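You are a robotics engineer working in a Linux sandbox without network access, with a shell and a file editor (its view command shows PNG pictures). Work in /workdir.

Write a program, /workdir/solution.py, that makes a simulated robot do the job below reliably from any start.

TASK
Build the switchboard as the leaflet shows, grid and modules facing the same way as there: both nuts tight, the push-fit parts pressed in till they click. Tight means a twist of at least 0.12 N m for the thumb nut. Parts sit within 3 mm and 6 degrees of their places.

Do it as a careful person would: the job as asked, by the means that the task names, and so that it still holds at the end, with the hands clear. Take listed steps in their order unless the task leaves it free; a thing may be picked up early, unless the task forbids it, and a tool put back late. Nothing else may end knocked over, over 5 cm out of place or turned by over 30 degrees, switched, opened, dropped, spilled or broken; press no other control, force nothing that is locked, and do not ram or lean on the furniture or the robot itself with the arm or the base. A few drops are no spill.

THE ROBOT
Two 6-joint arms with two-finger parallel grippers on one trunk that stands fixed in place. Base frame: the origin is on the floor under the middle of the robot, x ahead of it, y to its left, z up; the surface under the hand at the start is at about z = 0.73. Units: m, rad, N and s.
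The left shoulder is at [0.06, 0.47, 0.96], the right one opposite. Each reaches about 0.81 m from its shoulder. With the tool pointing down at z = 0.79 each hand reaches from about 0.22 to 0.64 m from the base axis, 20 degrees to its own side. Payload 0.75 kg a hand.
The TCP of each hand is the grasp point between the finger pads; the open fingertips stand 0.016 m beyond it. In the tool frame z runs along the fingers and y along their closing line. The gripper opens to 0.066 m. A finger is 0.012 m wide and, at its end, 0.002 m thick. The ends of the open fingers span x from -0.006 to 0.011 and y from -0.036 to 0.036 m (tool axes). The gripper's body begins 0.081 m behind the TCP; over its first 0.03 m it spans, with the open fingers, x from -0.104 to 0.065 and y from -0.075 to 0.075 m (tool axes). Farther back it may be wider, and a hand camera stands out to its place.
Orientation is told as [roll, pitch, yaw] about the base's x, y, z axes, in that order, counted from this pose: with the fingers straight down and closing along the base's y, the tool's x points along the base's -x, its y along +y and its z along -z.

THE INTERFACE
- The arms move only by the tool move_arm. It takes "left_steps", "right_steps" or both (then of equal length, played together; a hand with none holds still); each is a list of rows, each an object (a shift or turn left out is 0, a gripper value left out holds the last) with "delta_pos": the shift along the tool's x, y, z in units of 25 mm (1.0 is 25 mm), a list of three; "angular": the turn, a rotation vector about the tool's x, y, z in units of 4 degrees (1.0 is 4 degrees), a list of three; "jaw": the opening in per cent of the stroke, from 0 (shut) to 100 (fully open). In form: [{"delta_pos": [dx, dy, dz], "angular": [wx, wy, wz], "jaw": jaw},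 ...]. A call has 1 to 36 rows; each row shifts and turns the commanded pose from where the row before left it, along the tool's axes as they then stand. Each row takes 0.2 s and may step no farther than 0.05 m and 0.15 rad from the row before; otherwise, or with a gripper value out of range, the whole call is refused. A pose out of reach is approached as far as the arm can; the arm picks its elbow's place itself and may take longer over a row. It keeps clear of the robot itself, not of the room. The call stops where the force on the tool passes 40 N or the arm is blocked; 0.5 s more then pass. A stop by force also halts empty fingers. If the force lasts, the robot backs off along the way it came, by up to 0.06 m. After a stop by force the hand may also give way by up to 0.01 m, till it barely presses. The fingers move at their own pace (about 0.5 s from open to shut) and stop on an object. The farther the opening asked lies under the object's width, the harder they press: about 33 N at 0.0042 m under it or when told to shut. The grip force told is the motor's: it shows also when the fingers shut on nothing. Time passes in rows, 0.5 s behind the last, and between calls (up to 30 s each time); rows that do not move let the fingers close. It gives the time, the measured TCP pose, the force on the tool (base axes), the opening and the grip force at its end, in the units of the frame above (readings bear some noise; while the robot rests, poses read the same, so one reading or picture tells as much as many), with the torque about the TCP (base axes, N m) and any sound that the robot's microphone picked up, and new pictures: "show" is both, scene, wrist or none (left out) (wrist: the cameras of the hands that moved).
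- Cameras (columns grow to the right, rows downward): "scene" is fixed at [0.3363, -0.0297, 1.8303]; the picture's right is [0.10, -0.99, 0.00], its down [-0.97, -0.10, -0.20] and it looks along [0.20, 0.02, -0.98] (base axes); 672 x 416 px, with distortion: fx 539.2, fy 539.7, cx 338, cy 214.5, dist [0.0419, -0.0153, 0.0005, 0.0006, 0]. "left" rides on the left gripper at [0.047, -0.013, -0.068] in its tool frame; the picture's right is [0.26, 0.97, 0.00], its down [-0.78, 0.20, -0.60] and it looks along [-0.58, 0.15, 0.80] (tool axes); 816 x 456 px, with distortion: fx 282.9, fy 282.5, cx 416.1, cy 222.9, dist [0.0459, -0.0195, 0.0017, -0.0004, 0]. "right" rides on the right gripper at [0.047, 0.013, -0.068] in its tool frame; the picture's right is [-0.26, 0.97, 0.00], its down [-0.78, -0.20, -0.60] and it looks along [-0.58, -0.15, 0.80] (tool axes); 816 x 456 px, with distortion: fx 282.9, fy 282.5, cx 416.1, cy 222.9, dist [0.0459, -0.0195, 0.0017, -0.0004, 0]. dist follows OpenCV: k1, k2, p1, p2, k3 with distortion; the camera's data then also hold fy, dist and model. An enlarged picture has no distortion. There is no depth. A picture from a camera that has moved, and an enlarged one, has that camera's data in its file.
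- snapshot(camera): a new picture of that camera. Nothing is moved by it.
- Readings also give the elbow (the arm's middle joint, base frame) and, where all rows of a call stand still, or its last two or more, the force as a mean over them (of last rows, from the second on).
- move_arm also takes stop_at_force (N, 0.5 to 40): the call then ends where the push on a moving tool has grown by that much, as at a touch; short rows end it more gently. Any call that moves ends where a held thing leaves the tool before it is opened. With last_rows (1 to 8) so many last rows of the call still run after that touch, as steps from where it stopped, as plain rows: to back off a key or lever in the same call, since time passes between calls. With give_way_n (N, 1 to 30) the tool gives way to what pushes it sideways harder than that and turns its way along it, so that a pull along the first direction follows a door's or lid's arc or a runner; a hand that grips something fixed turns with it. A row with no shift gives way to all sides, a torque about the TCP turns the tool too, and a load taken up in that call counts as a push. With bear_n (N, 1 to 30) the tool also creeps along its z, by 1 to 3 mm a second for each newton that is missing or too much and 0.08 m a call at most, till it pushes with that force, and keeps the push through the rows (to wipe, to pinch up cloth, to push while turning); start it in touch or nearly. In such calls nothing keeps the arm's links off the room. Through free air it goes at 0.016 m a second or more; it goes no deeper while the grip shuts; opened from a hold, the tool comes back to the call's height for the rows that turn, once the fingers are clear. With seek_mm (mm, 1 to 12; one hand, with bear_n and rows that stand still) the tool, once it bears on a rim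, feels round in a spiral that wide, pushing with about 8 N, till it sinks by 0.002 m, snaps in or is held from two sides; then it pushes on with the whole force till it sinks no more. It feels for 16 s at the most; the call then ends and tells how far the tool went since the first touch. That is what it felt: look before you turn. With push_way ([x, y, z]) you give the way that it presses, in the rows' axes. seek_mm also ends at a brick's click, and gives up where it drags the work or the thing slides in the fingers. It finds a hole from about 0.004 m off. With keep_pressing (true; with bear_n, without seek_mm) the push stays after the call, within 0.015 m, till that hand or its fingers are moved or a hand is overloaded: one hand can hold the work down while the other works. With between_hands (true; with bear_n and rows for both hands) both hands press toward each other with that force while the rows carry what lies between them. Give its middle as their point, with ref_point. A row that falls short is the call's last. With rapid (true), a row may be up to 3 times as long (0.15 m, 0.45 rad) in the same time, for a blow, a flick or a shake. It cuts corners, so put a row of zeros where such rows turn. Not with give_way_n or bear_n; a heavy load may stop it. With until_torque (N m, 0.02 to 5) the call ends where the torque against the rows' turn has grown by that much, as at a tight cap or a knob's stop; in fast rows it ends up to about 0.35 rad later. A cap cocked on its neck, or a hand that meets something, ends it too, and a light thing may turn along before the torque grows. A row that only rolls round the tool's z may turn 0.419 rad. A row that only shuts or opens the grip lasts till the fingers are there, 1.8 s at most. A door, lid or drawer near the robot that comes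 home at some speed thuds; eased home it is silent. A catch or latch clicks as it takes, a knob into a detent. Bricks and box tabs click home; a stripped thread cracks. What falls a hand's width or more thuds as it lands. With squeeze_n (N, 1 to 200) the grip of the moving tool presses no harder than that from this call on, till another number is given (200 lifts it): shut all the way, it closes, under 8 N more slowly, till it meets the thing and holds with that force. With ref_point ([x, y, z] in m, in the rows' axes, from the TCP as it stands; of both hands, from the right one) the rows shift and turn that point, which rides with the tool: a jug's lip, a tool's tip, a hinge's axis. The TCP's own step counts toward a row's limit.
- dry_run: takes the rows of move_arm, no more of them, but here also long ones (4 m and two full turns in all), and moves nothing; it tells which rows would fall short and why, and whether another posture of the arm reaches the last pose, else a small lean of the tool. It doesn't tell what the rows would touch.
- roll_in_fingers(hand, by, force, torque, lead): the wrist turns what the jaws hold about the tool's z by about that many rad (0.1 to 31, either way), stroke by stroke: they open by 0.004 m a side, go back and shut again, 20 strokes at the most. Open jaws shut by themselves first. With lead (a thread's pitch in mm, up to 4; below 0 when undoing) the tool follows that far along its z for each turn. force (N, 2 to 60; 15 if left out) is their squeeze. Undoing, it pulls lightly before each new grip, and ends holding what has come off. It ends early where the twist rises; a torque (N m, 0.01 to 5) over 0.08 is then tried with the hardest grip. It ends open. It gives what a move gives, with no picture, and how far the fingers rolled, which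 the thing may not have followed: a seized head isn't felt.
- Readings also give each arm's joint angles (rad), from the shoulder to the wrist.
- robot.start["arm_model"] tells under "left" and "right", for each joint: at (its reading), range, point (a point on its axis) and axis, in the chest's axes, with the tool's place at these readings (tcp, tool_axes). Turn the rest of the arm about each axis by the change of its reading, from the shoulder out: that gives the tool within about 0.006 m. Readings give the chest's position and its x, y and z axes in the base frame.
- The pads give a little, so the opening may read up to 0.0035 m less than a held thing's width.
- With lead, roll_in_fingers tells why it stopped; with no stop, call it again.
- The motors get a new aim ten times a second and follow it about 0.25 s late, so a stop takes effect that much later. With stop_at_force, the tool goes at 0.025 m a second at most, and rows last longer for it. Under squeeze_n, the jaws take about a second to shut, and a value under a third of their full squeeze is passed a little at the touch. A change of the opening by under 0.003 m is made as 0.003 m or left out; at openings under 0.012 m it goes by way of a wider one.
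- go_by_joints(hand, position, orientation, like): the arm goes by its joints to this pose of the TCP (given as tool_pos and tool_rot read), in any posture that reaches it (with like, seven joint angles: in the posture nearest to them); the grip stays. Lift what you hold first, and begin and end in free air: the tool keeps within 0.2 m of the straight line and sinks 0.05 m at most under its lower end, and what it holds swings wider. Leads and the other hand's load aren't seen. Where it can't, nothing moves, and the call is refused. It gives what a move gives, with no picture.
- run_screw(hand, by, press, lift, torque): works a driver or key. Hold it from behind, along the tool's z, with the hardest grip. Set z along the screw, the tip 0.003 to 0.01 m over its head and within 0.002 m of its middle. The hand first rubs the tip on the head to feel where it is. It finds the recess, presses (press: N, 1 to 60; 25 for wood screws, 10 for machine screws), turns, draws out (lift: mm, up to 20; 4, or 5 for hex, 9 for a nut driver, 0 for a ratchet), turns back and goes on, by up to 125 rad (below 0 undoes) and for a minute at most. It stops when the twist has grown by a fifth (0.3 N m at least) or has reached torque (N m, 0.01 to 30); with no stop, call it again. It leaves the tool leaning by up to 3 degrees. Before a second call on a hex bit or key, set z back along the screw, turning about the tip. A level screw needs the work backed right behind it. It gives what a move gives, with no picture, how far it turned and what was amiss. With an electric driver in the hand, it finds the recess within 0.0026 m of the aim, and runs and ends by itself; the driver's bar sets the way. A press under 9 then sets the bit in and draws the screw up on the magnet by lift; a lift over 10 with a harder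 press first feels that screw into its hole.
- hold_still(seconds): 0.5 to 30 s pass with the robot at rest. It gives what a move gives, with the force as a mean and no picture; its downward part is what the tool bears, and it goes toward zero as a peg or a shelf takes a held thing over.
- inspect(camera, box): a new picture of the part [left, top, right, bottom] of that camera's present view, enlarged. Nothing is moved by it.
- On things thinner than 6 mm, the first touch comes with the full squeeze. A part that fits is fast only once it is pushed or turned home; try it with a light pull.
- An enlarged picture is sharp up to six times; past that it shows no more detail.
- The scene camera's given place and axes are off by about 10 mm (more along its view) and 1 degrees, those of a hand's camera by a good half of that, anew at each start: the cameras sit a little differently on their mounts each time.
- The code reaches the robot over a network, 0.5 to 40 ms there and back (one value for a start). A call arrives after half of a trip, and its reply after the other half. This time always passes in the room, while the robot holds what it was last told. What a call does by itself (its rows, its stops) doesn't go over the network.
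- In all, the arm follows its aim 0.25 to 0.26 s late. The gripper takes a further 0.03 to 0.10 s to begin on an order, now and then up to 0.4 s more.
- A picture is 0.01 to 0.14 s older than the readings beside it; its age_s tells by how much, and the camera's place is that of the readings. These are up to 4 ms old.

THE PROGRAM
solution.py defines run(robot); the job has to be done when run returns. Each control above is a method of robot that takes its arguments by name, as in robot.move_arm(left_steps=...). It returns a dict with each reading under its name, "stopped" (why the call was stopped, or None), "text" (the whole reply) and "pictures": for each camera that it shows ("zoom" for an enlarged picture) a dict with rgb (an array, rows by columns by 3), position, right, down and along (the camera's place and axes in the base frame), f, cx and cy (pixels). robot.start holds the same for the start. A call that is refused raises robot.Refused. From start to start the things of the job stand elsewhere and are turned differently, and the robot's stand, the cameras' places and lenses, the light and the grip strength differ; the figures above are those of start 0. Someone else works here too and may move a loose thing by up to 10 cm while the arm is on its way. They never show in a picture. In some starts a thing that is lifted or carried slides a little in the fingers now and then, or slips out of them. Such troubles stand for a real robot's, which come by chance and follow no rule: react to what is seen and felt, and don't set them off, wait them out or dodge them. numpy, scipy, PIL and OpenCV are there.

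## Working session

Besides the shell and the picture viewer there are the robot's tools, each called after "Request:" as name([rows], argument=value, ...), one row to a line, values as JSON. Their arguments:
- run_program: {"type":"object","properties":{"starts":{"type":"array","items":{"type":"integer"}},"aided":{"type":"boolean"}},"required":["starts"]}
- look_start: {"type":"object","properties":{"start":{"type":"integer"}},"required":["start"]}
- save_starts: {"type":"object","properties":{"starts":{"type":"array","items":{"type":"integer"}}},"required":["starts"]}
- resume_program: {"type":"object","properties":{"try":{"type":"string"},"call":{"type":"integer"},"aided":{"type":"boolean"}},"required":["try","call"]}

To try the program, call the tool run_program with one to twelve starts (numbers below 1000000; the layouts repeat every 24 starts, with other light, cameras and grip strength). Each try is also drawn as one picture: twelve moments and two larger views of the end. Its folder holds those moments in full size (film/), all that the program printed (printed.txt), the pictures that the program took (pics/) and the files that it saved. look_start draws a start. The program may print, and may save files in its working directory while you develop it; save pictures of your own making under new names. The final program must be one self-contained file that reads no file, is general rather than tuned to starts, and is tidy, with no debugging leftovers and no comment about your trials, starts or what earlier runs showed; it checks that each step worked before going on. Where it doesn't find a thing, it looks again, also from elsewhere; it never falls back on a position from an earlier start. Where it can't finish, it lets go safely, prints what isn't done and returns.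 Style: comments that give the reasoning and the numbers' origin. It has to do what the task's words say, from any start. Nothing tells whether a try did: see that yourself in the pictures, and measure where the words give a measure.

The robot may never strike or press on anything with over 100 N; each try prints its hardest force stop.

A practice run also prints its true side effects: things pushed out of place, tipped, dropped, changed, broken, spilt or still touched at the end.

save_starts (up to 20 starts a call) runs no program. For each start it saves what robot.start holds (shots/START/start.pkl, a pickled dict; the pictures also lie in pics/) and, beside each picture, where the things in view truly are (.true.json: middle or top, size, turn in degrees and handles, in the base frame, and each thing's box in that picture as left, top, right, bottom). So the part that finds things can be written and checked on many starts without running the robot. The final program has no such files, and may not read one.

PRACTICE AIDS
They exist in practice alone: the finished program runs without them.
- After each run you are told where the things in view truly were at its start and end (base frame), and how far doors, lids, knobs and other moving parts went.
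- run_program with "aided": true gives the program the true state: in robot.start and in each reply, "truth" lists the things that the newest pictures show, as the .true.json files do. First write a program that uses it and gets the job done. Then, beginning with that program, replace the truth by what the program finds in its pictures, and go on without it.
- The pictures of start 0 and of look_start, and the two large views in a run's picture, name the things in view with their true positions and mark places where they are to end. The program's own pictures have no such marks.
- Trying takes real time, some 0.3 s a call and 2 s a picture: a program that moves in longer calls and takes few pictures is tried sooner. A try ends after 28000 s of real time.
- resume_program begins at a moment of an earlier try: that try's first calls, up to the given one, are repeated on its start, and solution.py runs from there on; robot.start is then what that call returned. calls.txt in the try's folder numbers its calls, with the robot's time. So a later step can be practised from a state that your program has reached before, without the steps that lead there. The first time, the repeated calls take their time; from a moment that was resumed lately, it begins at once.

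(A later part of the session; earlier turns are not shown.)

Request:
run_program(starts=[84,85,86,87,88,89,90,91,92,93,94,95])

```text
start 84: the program ran to its end; ended at 1386 s after 1379 calls; force stops 0; side effects: none; picture: runs/049_start84/film.png
truly, at the start (base frame, m): switchboard case middle [0.643, -0.014, 0.755], turned -107.0 degrees; module grid middle [0.696, 0.223, 0.737], turned -90.0 degrees; red terminal bar middle [0.495, 0.131, 0.738], turned -116.0 degrees; black terminal bar middle [0.5, 0.027, 0.738], turned -90.0 degrees; thumb nut middle [0.479, -0.137, 0.735], turned -81.0 degrees; thumb nut middle [0.444, -0.111, 0.735], turned -114.0 degrees; pilot module middle [0.576, -0.308, 0.746], turned -80.0 degrees; switch module middle [0.66, 0.361, 0.747], turned -65.0 degrees; switch module middle [0.566, 0.25, 0.747], turned -84.0 degrees; fan regulator middle [0.568, -0.196, 0.749], turned -85.0 degrees; fuse module middle [0.509, -0.317, 0.746], turned -99.0 degrees; switch module middle [0.579, 0.199, 0.747], turned -85.0 degrees; outlet module middle [0.366, 0.167, 0.745], turned -53.0 degrees; outlet module middle [0.476, 0.253, 0.745], turned -59.0 degrees; switch module middle [0.566, 0.154, 0.747], turned -92.0 degrees; regulator knob middle [0.383, -0.189, 0.737], turned -81.0 degrees
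truly, at the end (base frame, m): switchboard case middle [0.35, 0.004, 0.755], turned -89.0 degrees; module grid middle [0.35, 0.005, 0.773], turned -90.0 degrees; thumb nut middle [0.351, -0.082, 0.775], turned -54.0 degrees; pilot module middle [0.384, 0.068, 0.774], turned -89.0 degrees; switch module middle [0.315, -0.058, 0.775], turned -90.0 degrees; switch module middle [0.385, 0.016, 0.775], turned -90.0 degrees; fan regulator middle [0.385, -0.021, 0.777], turned -89.0 degrees; fuse module middle [0.385, -0.057, 0.775], turned -90.0 degrees; switch module middle [0.385, 0.042, 0.775], turned -90.0 degrees; outlet module middle [0.315, -0.02, 0.773], turned -90.0 degrees; outlet module middle [0.315, 0.029, 0.773], turned -89.0 degrees; switch module middle [0.314, 0.067, 0.775], turned -89.0 degrees; regulator knob middle [0.385, -0.021, 0.795], turned -52.0 degrees; cover plate middle [0.35, 0.004, 0.777], turned -90.0 degrees
Setback: the regulator slipped out of the fingers.
The switchboard is built.

start 85: the program ran to its end; ended at 1265 s after 1237 calls; force stops 0; side effects: none; picture: runs/049_start85/film.png
truly, at the start (base frame, m): switchboard case middle [0.624, 0.0, 0.755], turned -100.0 degrees; module grid middle [0.722, 0.231, 0.737], turned -89.0 degrees; red terminal bar middle [0.433, -0.014, 0.738], turned -72.0 degrees; black terminal bar middle [0.508, -0.064, 0.738], turned -89.0 degrees; thumb nut middle [0.463, -0.086, 0.735], turned -71.0 degrees; thumb nut middle [0.412, -0.12, 0.735], turned -94.0 degrees; pilot module middle [0.547, -0.253, 0.746], turned -102.0 degrees; switch module middle [0.615, 0.359, 0.747], turned -86.0 degrees; switch module middle [0.467, 0.262, 0.747], turned -108.0 degrees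; fan regulator middle [0.559, -0.174, 0.749], turned -85.0 degrees; fuse module middle [0.512, -0.337, 0.746], turned -82.0 degrees; switch module middle [0.607, 0.226, 0.747], turned -105.0 degrees; outlet module middle [0.385, 0.269, 0.745], turned -105.0 degrees; outlet module middle [0.396, 0.173, 0.745], turned -80.0 degrees; switch module middle [0.488, 0.026, 0.747], turned -97.0 degrees; regulator knob middle [0.368, -0.192, 0.737], turned -91.0 degrees
truly, at the end (base frame, m): switchboard case middle [0.355, 0.004, 0.755], turned -92.0 degrees; module grid middle [0.355, 0.004, 0.773], turned -92.0 degrees; thumb nut middle [0.353, -0.082, 0.775], turned -56.0 degrees; pilot module middle [0.392, 0.065, 0.774], turned -91.0 degrees; switch module middle [0.318, -0.058, 0.775], turned -92.0 degrees; switch module middle [0.322, 0.067, 0.775], turned -91.0 degrees; fan regulator middle [0.389, -0.023, 0.777], turned -91.0 degrees; fuse module middle [0.388, -0.06, 0.775], turned -92.0 degrees; switch module middle [0.391, 0.039, 0.775], turned -92.0 degrees; outlet module middle [0.319, -0.02, 0.773], turned -92.0 degrees; outlet module middle [0.321, 0.029, 0.773], turned -92.0 degrees; switch module middle [0.39, 0.014, 0.775], turned -92.0 degrees; regulator knob middle [0.389, -0.023, 0.795], turned -62.0 degrees; cover plate middle [0.355, 0.004, 0.777], turned -92.0 degrees
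The switchboard is built.

start 86: the program ran to its end; ended at 1206 s after 1204 calls; force stops 0; side effects: none; picture: runs/049_start86/film.png
truly, at the start (base frame, m): switchboard case middle [0.636, -0.009, 0.755], turned -100.0 degrees; module grid middle [0.685, 0.221, 0.737], turned -93.0 degrees; red terminal bar middle [0.496, 0.043, 0.738], turned -75.0 degrees; black terminal bar middle [0.452, -0.05, 0.738], turned -92.0 degrees; thumb nut middle [0.451, -0.133, 0.735], turned -91.0 degrees; thumb nut middle [0.497, -0.222, 0.735], turned -91.0 degrees; pilot module middle [0.545, -0.285, 0.746], turned -65.0 degrees; switch module middle [0.515, 0.323, 0.747], turned -64.0 degrees; switch module middle [0.552, 0.262, 0.747], turned -104.0 degrees; fan regulator middle [0.548, -0.202, 0.749], turned -102.0 degrees; fuse module middle [0.469, -0.314, 0.746], turned -104.0 degrees; switch module middle [0.491, 0.153, 0.747], turned -79.0 degrees; outlet module middle [0.41, 0.226, 0.745], turned -120.0 degrees; outlet module middle [0.417, 0.113, 0.745], turned -117.0 degrees; switch module middle [0.558, 0.17, 0.747], turned -90.0 degrees; regulator knob middle [0.388, -0.13, 0.737], turned -113.0 degrees
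truly, at the end (base frame, m): switchboard case middle [0.361, 0.002, 0.755], turned -90.0 degrees; module grid middle [0.36, 0.003, 0.773], turned -91.0 degrees; thumb nut middle [0.36, -0.084, 0.775], turned -51.0 degrees; pilot module middle [0.396, 0.065, 0.774], turned -90.0 degrees; switch module middle [0.396, 0.04, 0.775], turned -91.0 degrees; switch module middle [0.395, 0.014, 0.775], turned -90.0 degrees; fan regulator middle [0.395, -0.023, 0.777], turned -90.0 degrees; fuse module middle [0.395, -0.06, 0.775], turned -90.0 degrees; switch module middle [0.326, 0.066, 0.775], turned -90.0 degrees; outlet module middle [0.325, -0.021, 0.773], turned -91.0 degrees; outlet module middle [0.325, 0.028, 0.773], turned -91.0 degrees; switch module middle [0.325, -0.059, 0.775], turned -91.0 degrees; regulator knob middle [0.395, -0.023, 0.795], turned -111.0 degrees; cover plate middle [0.361, 0.002, 0.777], turned -90.0 degrees
The switchboard is built.

start 87: the program ran to its end; ended at 1375 s after 1368 calls; force stops 0; side effects: none; picture: runs/049_start87/film.png
truly, at the start (base frame, m): switchboard case middle [0.632, 0.015, 0.755], turned -90.0 degrees; module grid middle [0.698, 0.234, 0.737], turned -90.0 degrees; red terminal bar middle [0.455, 0.069, 0.738], turned -93.0 degrees; black terminal bar middle [0.513, -0.002, 0.738], turned -98.0 degrees; thumb nut middle [0.425, -0.039, 0.735], turned -98.0 degrees; thumb nut middle [0.573, -0.25, 0.735], turned -93.0 degrees; pilot module middle [0.546, -0.144, 0.746], turned -102.0 degrees; switch module middle [0.647, 0.361, 0.747], turned -89.0 degrees; switch module middle [0.507, 0.175, 0.747], turned -114.0 degrees; fan regulator middle [0.433, -0.112, 0.749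], turned -69.0 degrees; fuse module middle [0.52, -0.327, 0.746], turned -96.0 degrees; switch module middle [0.54, 0.247, 0.747], turned -72.0 degrees; outlet module middle [0.467, 0.317, 0.745], turned -54.0 degrees; outlet module middle [0.435, 0.142, 0.745], turned -99.0 degrees; switch module middle [0.511, 0.072, 0.747], turned -98.0 degrees; regulator knob middle [0.49, -0.279, 0.737], turned -92.0 degrees
truly, at the end (base frame, m): switchboard case middle [0.358, 0.0, 0.755], turned -90.0 degrees; module grid middle [0.359, 0.001, 0.773], turned -90.0 degrees; thumb nut middle [0.358, -0.086, 0.775], turned -127.0 degrees; pilot module middle [0.394, 0.063, 0.774], turned -90.0 degrees; switch module middle [0.324, -0.062, 0.775], turned -91.0 degrees; switch module middle [0.394, 0.012, 0.775], turned -91.0 degrees; fan regulator middle [0.394, -0.025, 0.777], turned -90.0 degrees; fuse module middle [0.394, -0.062, 0.775], turned -90.0 degrees; switch module middle [0.394, 0.037, 0.775], turned -90.0 degrees; outlet module middle [0.324, -0.024, 0.773], turned -90.0 degrees; outlet module middle [0.324, 0.025, 0.773], turned -90.0 degrees; switch module middle [0.324, 0.063, 0.775], turned -90.0 degrees; regulator knob middle [0.394, -0.025, 0.795], turned -73.0 degrees; cover plate middle [0.358, 0.0, 0.777], turned -90.0 degrees
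The switchboard is built.

start 88: the program ran to its end; ended at 1298 s after 1274 calls; force stops 0; side effects: none; picture: runs/049_start88/film.png
truly, at the start (base frame, m): switchboard case middle [0.601, -0.021, 0.755], turned -92.0 degrees; module grid middle [0.702, 0.229, 0.737], turned -84.0 degrees; red terminal bar middle [0.443, 0.04, 0.738], turned -95.0 degrees; black terminal bar middle [0.476, -0.08, 0.738], turned -71.0 degrees; thumb nut middle [0.462, -0.153, 0.735], turned -92.0 degrees; thumb nut middle [0.433, -0.196, 0.735], turned -112.0 degrees; pilot module middle [0.567, -0.29, 0.746], turned -87.0 degrees; switch module middle [0.548, 0.321, 0.747], turned -81.0 degrees; switch module middle [0.584, 0.255, 0.747], turned -91.0 degrees; fan regulator middle [0.549, -0.184, 0.749], turned -84.0 degrees; fuse module middle [0.493, -0.328, 0.746], turned -95.0 degrees; switch module middle [0.555, 0.204, 0.747], turned -99.0 degrees; outlet module middle [0.396, 0.178, 0.745], turned -87.0 degrees; outlet module middle [0.466, 0.247, 0.745], turned -76.0 degrees; switch module middle [0.502, 0.122, 0.747], turned -97.0 degrees; regulator knob middle [0.487, -0.283, 0.737], turned -110.0 degrees
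truly, at the end (base frame, m): switchboard case middle [0.351, -0.006, 0.755], turned -92.0 degrees; module grid middle [0.352, -0.005, 0.773], turned -92.0 degrees; thumb nut middle [0.348, -0.092, 0.775], turned -89.0 degrees; pilot module middle [0.389, 0.056, 0.774], turned -91.0 degrees; switch module middle [0.388, 0.031, 0.775], turned -92.0 degrees; switch module middle [0.315, -0.066, 0.775], turned -93.0 degrees; fan regulator middle [0.386, -0.032, 0.777], turned -92.0 degrees; fuse module middle [0.384, -0.069, 0.775], turned -92.0 degrees; switch module middle [0.387, 0.005, 0.775], turned -92.0 degrees; outlet module middle [0.318, 0.021, 0.773], turned -92.0 degrees; outlet module middle [0.316, -0.028, 0.773], turned -92.0 degrees; switch module middle [0.319, 0.059, 0.775], turned -92.0 degrees; regulator knob middle [0.386, -0.032, 0.795], turned -83.0 degrees; cover plate middle [0.351, -0.006, 0.777], turned -92.0 degrees
Setback: the red bar is not where it was.
The switchboard is built.

start 89: the program ran to its end; ended at 1432 s after 1404 calls; force stops 0; side effects: none; picture: runs/049_start89/film.png
truly, at the start (base frame, m): switchboard case middle [0.644, -0.015, 0.755], turned -112.0 degrees; module grid middle [0.708, 0.269, 0.737], turned -80.0 degrees; red terminal bar middle [0.458, 0.054, 0.738], turned -95.0 degrees; black terminal bar middle [0.458, -0.026, 0.738], turned -101.0 degrees; thumb nut middle [0.462, -0.129, 0.735], turned -62.0 degrees; thumb nut middle [0.508, -0.218, 0.735], turned -59.0 degrees; pilot module middle [0.561, -0.259, 0.746], turned -92.0 degrees; switch module middle [0.505, 0.254, 0.747], turned -74.0 degrees; fan regulator middle [0.563, -0.202, 0.749], turned -89.0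 degrees; fuse module middle [0.533, -0.342, 0.746], turned -110.0 degrees; switch module middle [0.57, 0.217, 0.747], turned -86.0 degrees; outlet module middle [0.408, 0.275, 0.745], turned -69.0 degrees; outlet module middle [0.477, 0.184, 0.745], turned -51.0 degrees; switch module middle [0.494, 0.121, 0.747], turned -91.0 degrees; regulator knob middle [0.477, -0.297, 0.737], turned -55.0 degrees; cover plate middle [0.691, -0.262, 0.741], turned -87.0 degrees
truly, at the end (base frame, m): switchboard case middle [0.359, 0.005, 0.755], turned -92.0 degrees; module grid middle [0.359, 0.006, 0.773], turned -92.0 degrees; thumb nut middle [0.356, -0.081, 0.775], turned -23.0 degrees; pilot module middle [0.397, 0.067, 0.774], turned -92.0 degrees; switch module middle [0.322, -0.055, 0.775], turned -92.0 degrees; switch module middle [0.396, 0.041, 0.775], turned -92.0 degrees; fan regulator middle [0.393, -0.021, 0.777], turned -92.0 degrees; fuse module middle [0.392, -0.058, 0.775], turned -92.0 degrees; switch module middle [0.327, 0.07, 0.775], turned -92.0 degrees; outlet module middle [0.323, -0.017, 0.773], turned -92.0 degrees; outlet module middle [0.325, 0.032, 0.773], turned -92.0 degrees; switch module middle [0.395, 0.016, 0.775], turned -92.0 degrees; regulator knob middle [0.393, -0.021, 0.795], turned -25.0 degrees; cover plate middle [0.359, 0.005, 0.777], turned -92.0 degrees
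Setback: the switch is not where it was.
Setback: the switch slipped out of the fingers.
The switchboard is built.

start 90: the program ran to its end; ended at 1277 s after 1231 calls; force stops 0; side effects: none; picture: runs/049_start90/film.png
truly, at the start (base frame, m): switchboard case middle [0.633, -0.004, 0.755], turned -94.0 degrees; module grid middle [0.69, 0.259, 0.737], turned -95.0 degrees; red terminal bar middle [0.481, 0.04, 0.738], turned -71.0 degrees; black terminal bar middle [0.525, -0.092, 0.738], turned -92.0 degrees; thumb nut middle [0.566, -0.151, 0.735], turned -99.0 degrees; thumb nut middle [0.429, -0.171, 0.735], turned -75.0 degrees; pilot module middle [0.585, -0.253, 0.746], turned -79.0 degrees; switch module middle [0.548, 0.345, 0.747], turned -94.0 degrees; switch module middle [0.468, 0.271, 0.747], turned -63.0 degrees; fan regulator middle [0.437, -0.058, 0.749], turned -124.0 degrees; fuse module middle [0.496, -0.322, 0.746], turned -117.0 degrees; switch module middle [0.572, 0.21, 0.747], turned -80.0 degrees; outlet module middle [0.371, 0.176, 0.745], turned -75.0 degrees; outlet module middle [0.492, 0.167, 0.745], turned -59.0 degrees; switch module middle [0.5, 0.101, 0.747], turned -97.0 degrees; regulator knob middle [0.505, -0.175, 0.737], turned -116.0 degrees
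truly, at the end (base frame, m): switchboard case middle [0.356, 0.002, 0.755], turned -92.0 degrees; module grid middle [0.356, 0.003, 0.773], turned -92.0 degrees; thumb nut middle [0.353, -0.084, 0.775], turned -52.0 degrees; pilot module middle [0.394, 0.064, 0.774], turned -92.0 degrees; switch module middle [0.319, -0.058, 0.775], turned -92.0 degrees; switch module middle [0.392, 0.013, 0.775], turned -92.0 degrees; fan regulator middle [0.39, -0.024, 0.777], turned -92.0 degrees; fuse module middle [0.389, -0.061, 0.775], turned -92.0 degrees; switch module middle [0.324, 0.067, 0.775], turned -92.0 degrees; outlet module middle [0.322, 0.029, 0.773], turned -92.0 degrees; outlet module middle [0.32, -0.02, 0.773], turned -93.0 degrees; switch module middle [0.393, 0.039, 0.775], turned -92.0 degrees; regulator knob middle [0.39, -0.024, 0.795], turned -88.0 degrees; cover plate middle [0.356, 0.002, 0.777], turned -92.0 degrees
Setback: the outlet slipped out of the fingers.
The switchboard is built.

start 91: the program ran to its end; ended at 1346 s after 1341 calls; force stops 0; side effects: none; picture: runs/049_start91/film.png
truly, at the start (base frame, m): switchboard case middle [0.605, -0.004, 0.755], turned -99.0 degrees; module grid middle [0.689, 0.252, 0.737], turned -87.0 degrees; red terminal bar middle [0.443, 0.052, 0.738], turned -87.0 degrees; black terminal bar middle [0.457, -0.036, 0.738], turned -88.0 degrees; thumb nut middle [0.424, -0.11, 0.735], turned -105.0 degrees; thumb nut middle [0.486, -0.111, 0.735], turned -83.0 degrees; pilot module middle [0.587, -0.288, 0.746], turned -105.0 degrees; switch module middle [0.472, 0.264, 0.747], turned -114.0 degrees; switch module middle [0.483, 0.216, 0.747], turned -94.0 degrees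; fan regulator middle [0.58, -0.183, 0.749], turned -70.0 degrees; fuse module middle [0.499, -0.333, 0.746], turned -74.0 degrees; switch module middle [0.498, 0.146, 0.747], turned -65.0 degrees; outlet module middle [0.389, 0.215, 0.745], turned -81.0 degrees; outlet module middle [0.391, 0.136, 0.745], turned -112.0 degrees; switch module middle [0.573, 0.14, 0.747], turned -95.0 degrees; regulator knob middle [0.401, -0.238, 0.737], turned -123.0 degrees
truly, at the end (base frame, m): switchboard case middle [0.348, -0.003, 0.755], turned -91.0 degrees; module grid middle [0.349, -0.002, 0.773], turned -90.0 degrees; thumb nut middle [0.347, -0.089, 0.775], turned -93.0 degrees; pilot module middle [0.384, 0.06, 0.774], turned -90.0 degrees; switch module middle [0.314, 0.06, 0.775], turned -90.0 degrees; switch module middle [0.384, 0.034, 0.775], turned -90.0 degrees; fan regulator middle [0.384, -0.028, 0.777], turned -90.0 degrees; fuse module middle [0.383, -0.065, 0.775], turned -90.0 degrees; switch module middle [0.384, 0.008, 0.775], turned -91.0 degrees; outlet module middle [0.314, -0.027, 0.773], turned -91.0 degrees; outlet module middle [0.314, 0.022, 0.773], turned -90.0 degrees; switch module middle [0.313, -0.065, 0.775], turned -91.0 degrees; regulator knob middle [0.384, -0.028, 0.795], turned -93.0 degrees; cover plate middle [0.348, -0.003, 0.777], turned -91.0 degrees
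Setback: the grid is not where it was.
The switchboard is built.

start 92: the program ran to its end; ended at 1376 s after 1325 calls; force stops 0; side effects: none; picture: runs/049_start92/film.png
truly, at the start (base frame, m): switchboard case middle [0.604, 0.009, 0.755], turned -95.0 degrees; module grid middle [0.694, 0.26, 0.737], turned -100.0 degrees; red terminal bar middle [0.453, 0.017, 0.738], turned -58.0 degrees; black terminal bar middle [0.451, -0.086, 0.738], turned -121.0 degrees; thumb nut middle [0.482, -0.149, 0.735], turned -121.0 degrees; thumb nut middle [0.396, -0.143, 0.735], turned -61.0 degrees; pilot module middle [0.568, -0.28, 0.746], turned -97.0 degrees; switch module middle [0.564, 0.33, 0.747], turned -107.0 degrees; switch module middle [0.561, 0.267, 0.747], turned -96.0 degrees; fan regulator middle [0.546, -0.166, 0.749], turned -91.0 degrees; fuse module middle [0.454, -0.318, 0.746], turned -106.0 degrees; switch module middle [0.504, 0.156, 0.747], turned -73.0 degrees; outlet module middle [0.484, 0.309, 0.745], turned -119.0 degrees; outlet module middle [0.362, 0.098, 0.745], turned -79.0 degrees; switch module middle [0.568, 0.173, 0.747], turned -84.0 degrees; regulator knob middle [0.386, -0.201, 0.737], turned -113.0 degrees
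truly, at the end (base frame, m): switchboard case middle [0.348, 0.005, 0.755], turned -88.0 degrees; module grid middle [0.348, 0.006, 0.773], turned -88.0 degrees; pilot module middle [0.381, 0.07, 0.774], turned -88.0 degrees; switch module middle [0.315, -0.058, 0.775], turned -88.0 degrees; switch module middle [0.311, 0.067, 0.775], turned -88.0 degrees; fan regulator middle [0.384, -0.019, 0.777], turned -88.0 degrees; fuse module middle [0.385, -0.055, 0.775], turned -88.0 degrees; switch module middle [0.382, 0.044, 0.775], turned -88.0 degrees; outlet module middle [0.314, -0.02, 0.773], turned -88.0 degrees; outlet module middle [0.312, 0.029, 0.773], turned -88.0 degrees; switch module middle [0.382, 0.018, 0.775], turned -88.0 degrees; regulator knob middle [0.384, -0.019, 0.795], turned -80.0 degrees; cover plate middle [0.348, 0.005, 0.777], turned -88.0 degrees
The switchboard is built.

start 93: the program ran to its end; ended at 1317 s after 1299 calls; force stops 0; side effects: none; picture: runs/049_start93/film.png
truly, at the start (base frame, m): switchboard case middle [0.62, -0.022, 0.755], turned -90.0 degrees; module grid middle [0.699, 0.235, 0.737], turned -86.0 degrees; red terminal bar middle [0.462, 0.097, 0.738], turned -106.0 degrees; black terminal bar middle [0.506, -0.074, 0.738], turned -71.0 degrees; thumb nut middle [0.578, -0.168, 0.735], turned -74.0 degrees; thumb nut middle [0.455, -0.186, 0.735], turned -74.0 degrees; pilot module middle [0.558, -0.217, 0.746], turned -117.0 degrees; switch module middle [0.503, 0.205, 0.747], turned -94.0 degrees; switch module middle [0.504, 0.266, 0.747], turned -52.0 degrees; fan regulator middle [0.436, -0.054, 0.749], turned -127.0 degrees; fuse module middle [0.477, -0.317,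 0.746], turned -108.0 degrees; switch module middle [0.57, 0.205, 0.747], turned -65.0 degrees; outlet module middle [0.383, 0.168, 0.745], turned -57.0 degrees; outlet module middle [0.359, 0.095, 0.745], turned -101.0 degrees; switch module middle [0.457, 0.031, 0.747], turned -79.0 degrees; regulator knob middle [0.473, -0.225, 0.737], turned -80.0 degrees
truly, at the end (base frame, m): switchboard case middle [0.356, -0.013, 0.755], turned -92.0 degrees; module grid middle [0.356, -0.012, 0.773], turned -92.0 degrees; thumb nut middle [0.353, -0.099, 0.775], turned -113.0 degrees; pilot module middle [0.393, 0.05, 0.774], turned -92.0 degrees; switch module middle [0.392, 0.024, 0.775], turned -92.0 degrees; switch module middle [0.319, -0.073, 0.775], turned -92.0 degrees; fan regulator middle [0.39, -0.039, 0.777], turned -92.0 degrees; fuse module middle [0.389, -0.075, 0.775], turned -92.0 degrees; switch module middle [0.391, -0.002, 0.775], turned -92.0 degrees; outlet module middle [0.322, 0.014, 0.773], turned -92.0 degrees; outlet module middle [0.32, -0.035, 0.773], turned -92.0 degrees; switch module middle [0.323, 0.052, 0.775], turned -92.0 degrees; regulator knob middle [0.39, -0.039, 0.795], turned -50.0 degrees; cover plate middle [0.356, -0.013, 0.777], turned -92.0 degrees
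The switchboard is built.

start 94: the program ran to its end; ended at 1342 s after 1310 calls; force stops 0; side effects: none; picture: runs/049_start94/film.png
truly, at the start (base frame, m): switchboard case middle [0.642, -0.02, 0.755], turned -99.0 degrees; module grid middle [0.692, 0.22, 0.737], turned -88.0 degrees; red terminal bar middle [0.482, 0.067, 0.738], turned -124.0 degrees; black terminal bar middle [0.45, -0.018, 0.738], turned -105.0 degrees; thumb nut middle [0.423, -0.114, 0.735], turned -64.0 degrees; thumb nut middle [0.467, -0.151, 0.735], turned -127.0 degrees; pilot module middle [0.561, -0.27, 0.746], turned -91.0 degrees; switch module middle [0.553, 0.33, 0.747], turned -63.0 degrees; switch module middle [0.479, 0.216, 0.747], turned -128.0 degrees; fan regulator middle [0.537, -0.178, 0.749], turned -93.0 degrees; fuse module middle [0.539, -0.357, 0.746], turned -90.0 degrees; switch module middle [0.55, 0.201, 0.747], turned -80.0 degrees; outlet module middle [0.441, 0.299, 0.745], turned -82.0 degrees; outlet module middle [0.432, 0.149, 0.745], turned -112.0 degrees; switch module middle [0.547, 0.133, 0.747], turned -82.0 degrees; regulator knob middle [0.509, -0.267, 0.737], turned -89.0 degrees
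truly, at the end (base frame, m): switchboard case middle [0.357, 0.009, 0.755], turned -92.0 degrees; module grid middle [0.358, 0.008, 0.773], turned -92.0 degrees; thumb nut middle [0.354, -0.077, 0.775], turned -101.0 degrees; pilot module middle [0.394, 0.07, 0.774], turned -91.0 degrees; switch module middle [0.394, 0.044, 0.775], turned -91.0 degrees; switch module middle [0.321, -0.053, 0.775], turned -92.0 degrees; fan regulator middle [0.392, -0.018, 0.777], turned -92.0 degrees; fuse module middle [0.391, -0.055, 0.775], turned -92.0 degrees; switch module middle [0.324, 0.072, 0.775], turned -91.0 degrees; outlet module middle [0.322, -0.015, 0.773], turned -92.0 degrees; outlet module middle [0.323, 0.034, 0.773], turned -92.0 degrees; switch module middle [0.393, 0.018, 0.775], turned -92.0 degrees; regulator knob middle [0.392, -0.018, 0.795], turned -63.0 degrees; cover plate middle [0.357, 0.009, 0.777], turned -92.0 degrees
The switchboard is built.

start 95: the program ran to its end; ended at 1364 s after 1370 calls; force stops 0; side effects: none; picture: runs/049_start95/film.png
truly, at the start (base frame, m): switchboard case middle [0.636, -0.017, 0.755], turned -109.0 degrees; module grid middle [0.7, 0.25, 0.737], turned -88.0 degrees; red terminal bar middle [0.443, -0.022, 0.738], turned -119.0 degrees; black terminal bar middle [0.497, -0.041, 0.738], turned -91.0 degrees; thumb nut middle [0.481, -0.152, 0.735], turned -99.0 degrees; thumb nut middle [0.436, -0.102, 0.735], turned -115.0 degrees; pilot module middle [0.55, -0.257, 0.746], turned -83.0 degrees; switch module middle [0.491, 0.276, 0.747], turned -77.0 degrees; switch module middle [0.584, 0.271, 0.747], turned -89.0 degrees; fan regulator middle [0.57, -0.186, 0.749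], turned -94.0 degrees; fuse module middle [0.566, -0.31, 0.746], turned -98.0 degrees; switch module middle [0.488, 0.224, 0.747], turned -98.0 degrees; outlet module middle [0.386, 0.234, 0.745], turned -117.0 degrees; outlet module middle [0.376, 0.147, 0.745], turned -106.0 degrees; switch module middle [0.458, 0.063, 0.747], turned -117.0 degrees; regulator knob middle [0.432, -0.256, 0.737], turned -97.0 degrees
truly, at the end (base frame, m): switchboard case middle [0.351, 0.005, 0.755], turned -91.0 degrees; module grid middle [0.352, 0.006, 0.773], turned -92.0 degrees; thumb nut middle [0.349, -0.081, 0.775], turned -113.0 degrees; pilot module middle [0.389, 0.067, 0.774], turned -91.0 degrees; switch module middle [0.388, 0.041, 0.775], turned -91.0 degrees; switch module middle [0.315, -0.056, 0.775], turned -92.0 degrees; fan regulator middle [0.386, -0.021, 0.777], turned -91.0 degrees; fuse module middle [0.385, -0.058, 0.775], turned -92.0 degrees; switch module middle [0.319, 0.069, 0.775], turned -92.0 degrees; outlet module middle [0.316, -0.018, 0.773], turned -92.0 degrees; outlet module middle [0.318, 0.031, 0.773], turned -92.0 degrees; switch module middle [0.387, 0.016, 0.775], turned -92.0 degrees; regulator knob middle [0.386, -0.021, 0.795], turned -67.0 degrees; cover plate middle [0.351, 0.005, 0.777], turned -92.0 degrees
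Setback: the outlet is not where it was.
Setback: the fuse slipped out of the fingers.
The switchboard is built.
```

```bash
cd /workdir && cmp <(cat src/*.py) solution.py && wc -l solution.py && ls runs | tail -15 && ls runs/049_start95
```

```text
2133 solution.py
046_start125
047_start114
048_start114
049_start84
049_start85
049_start86
049_start87
049_start88
049_start89
049_start90
049_start91
049_start92
049_start93
049_start94
049_start95
calls.txt
film
film.png
pics
printed.txt
solution.py
```

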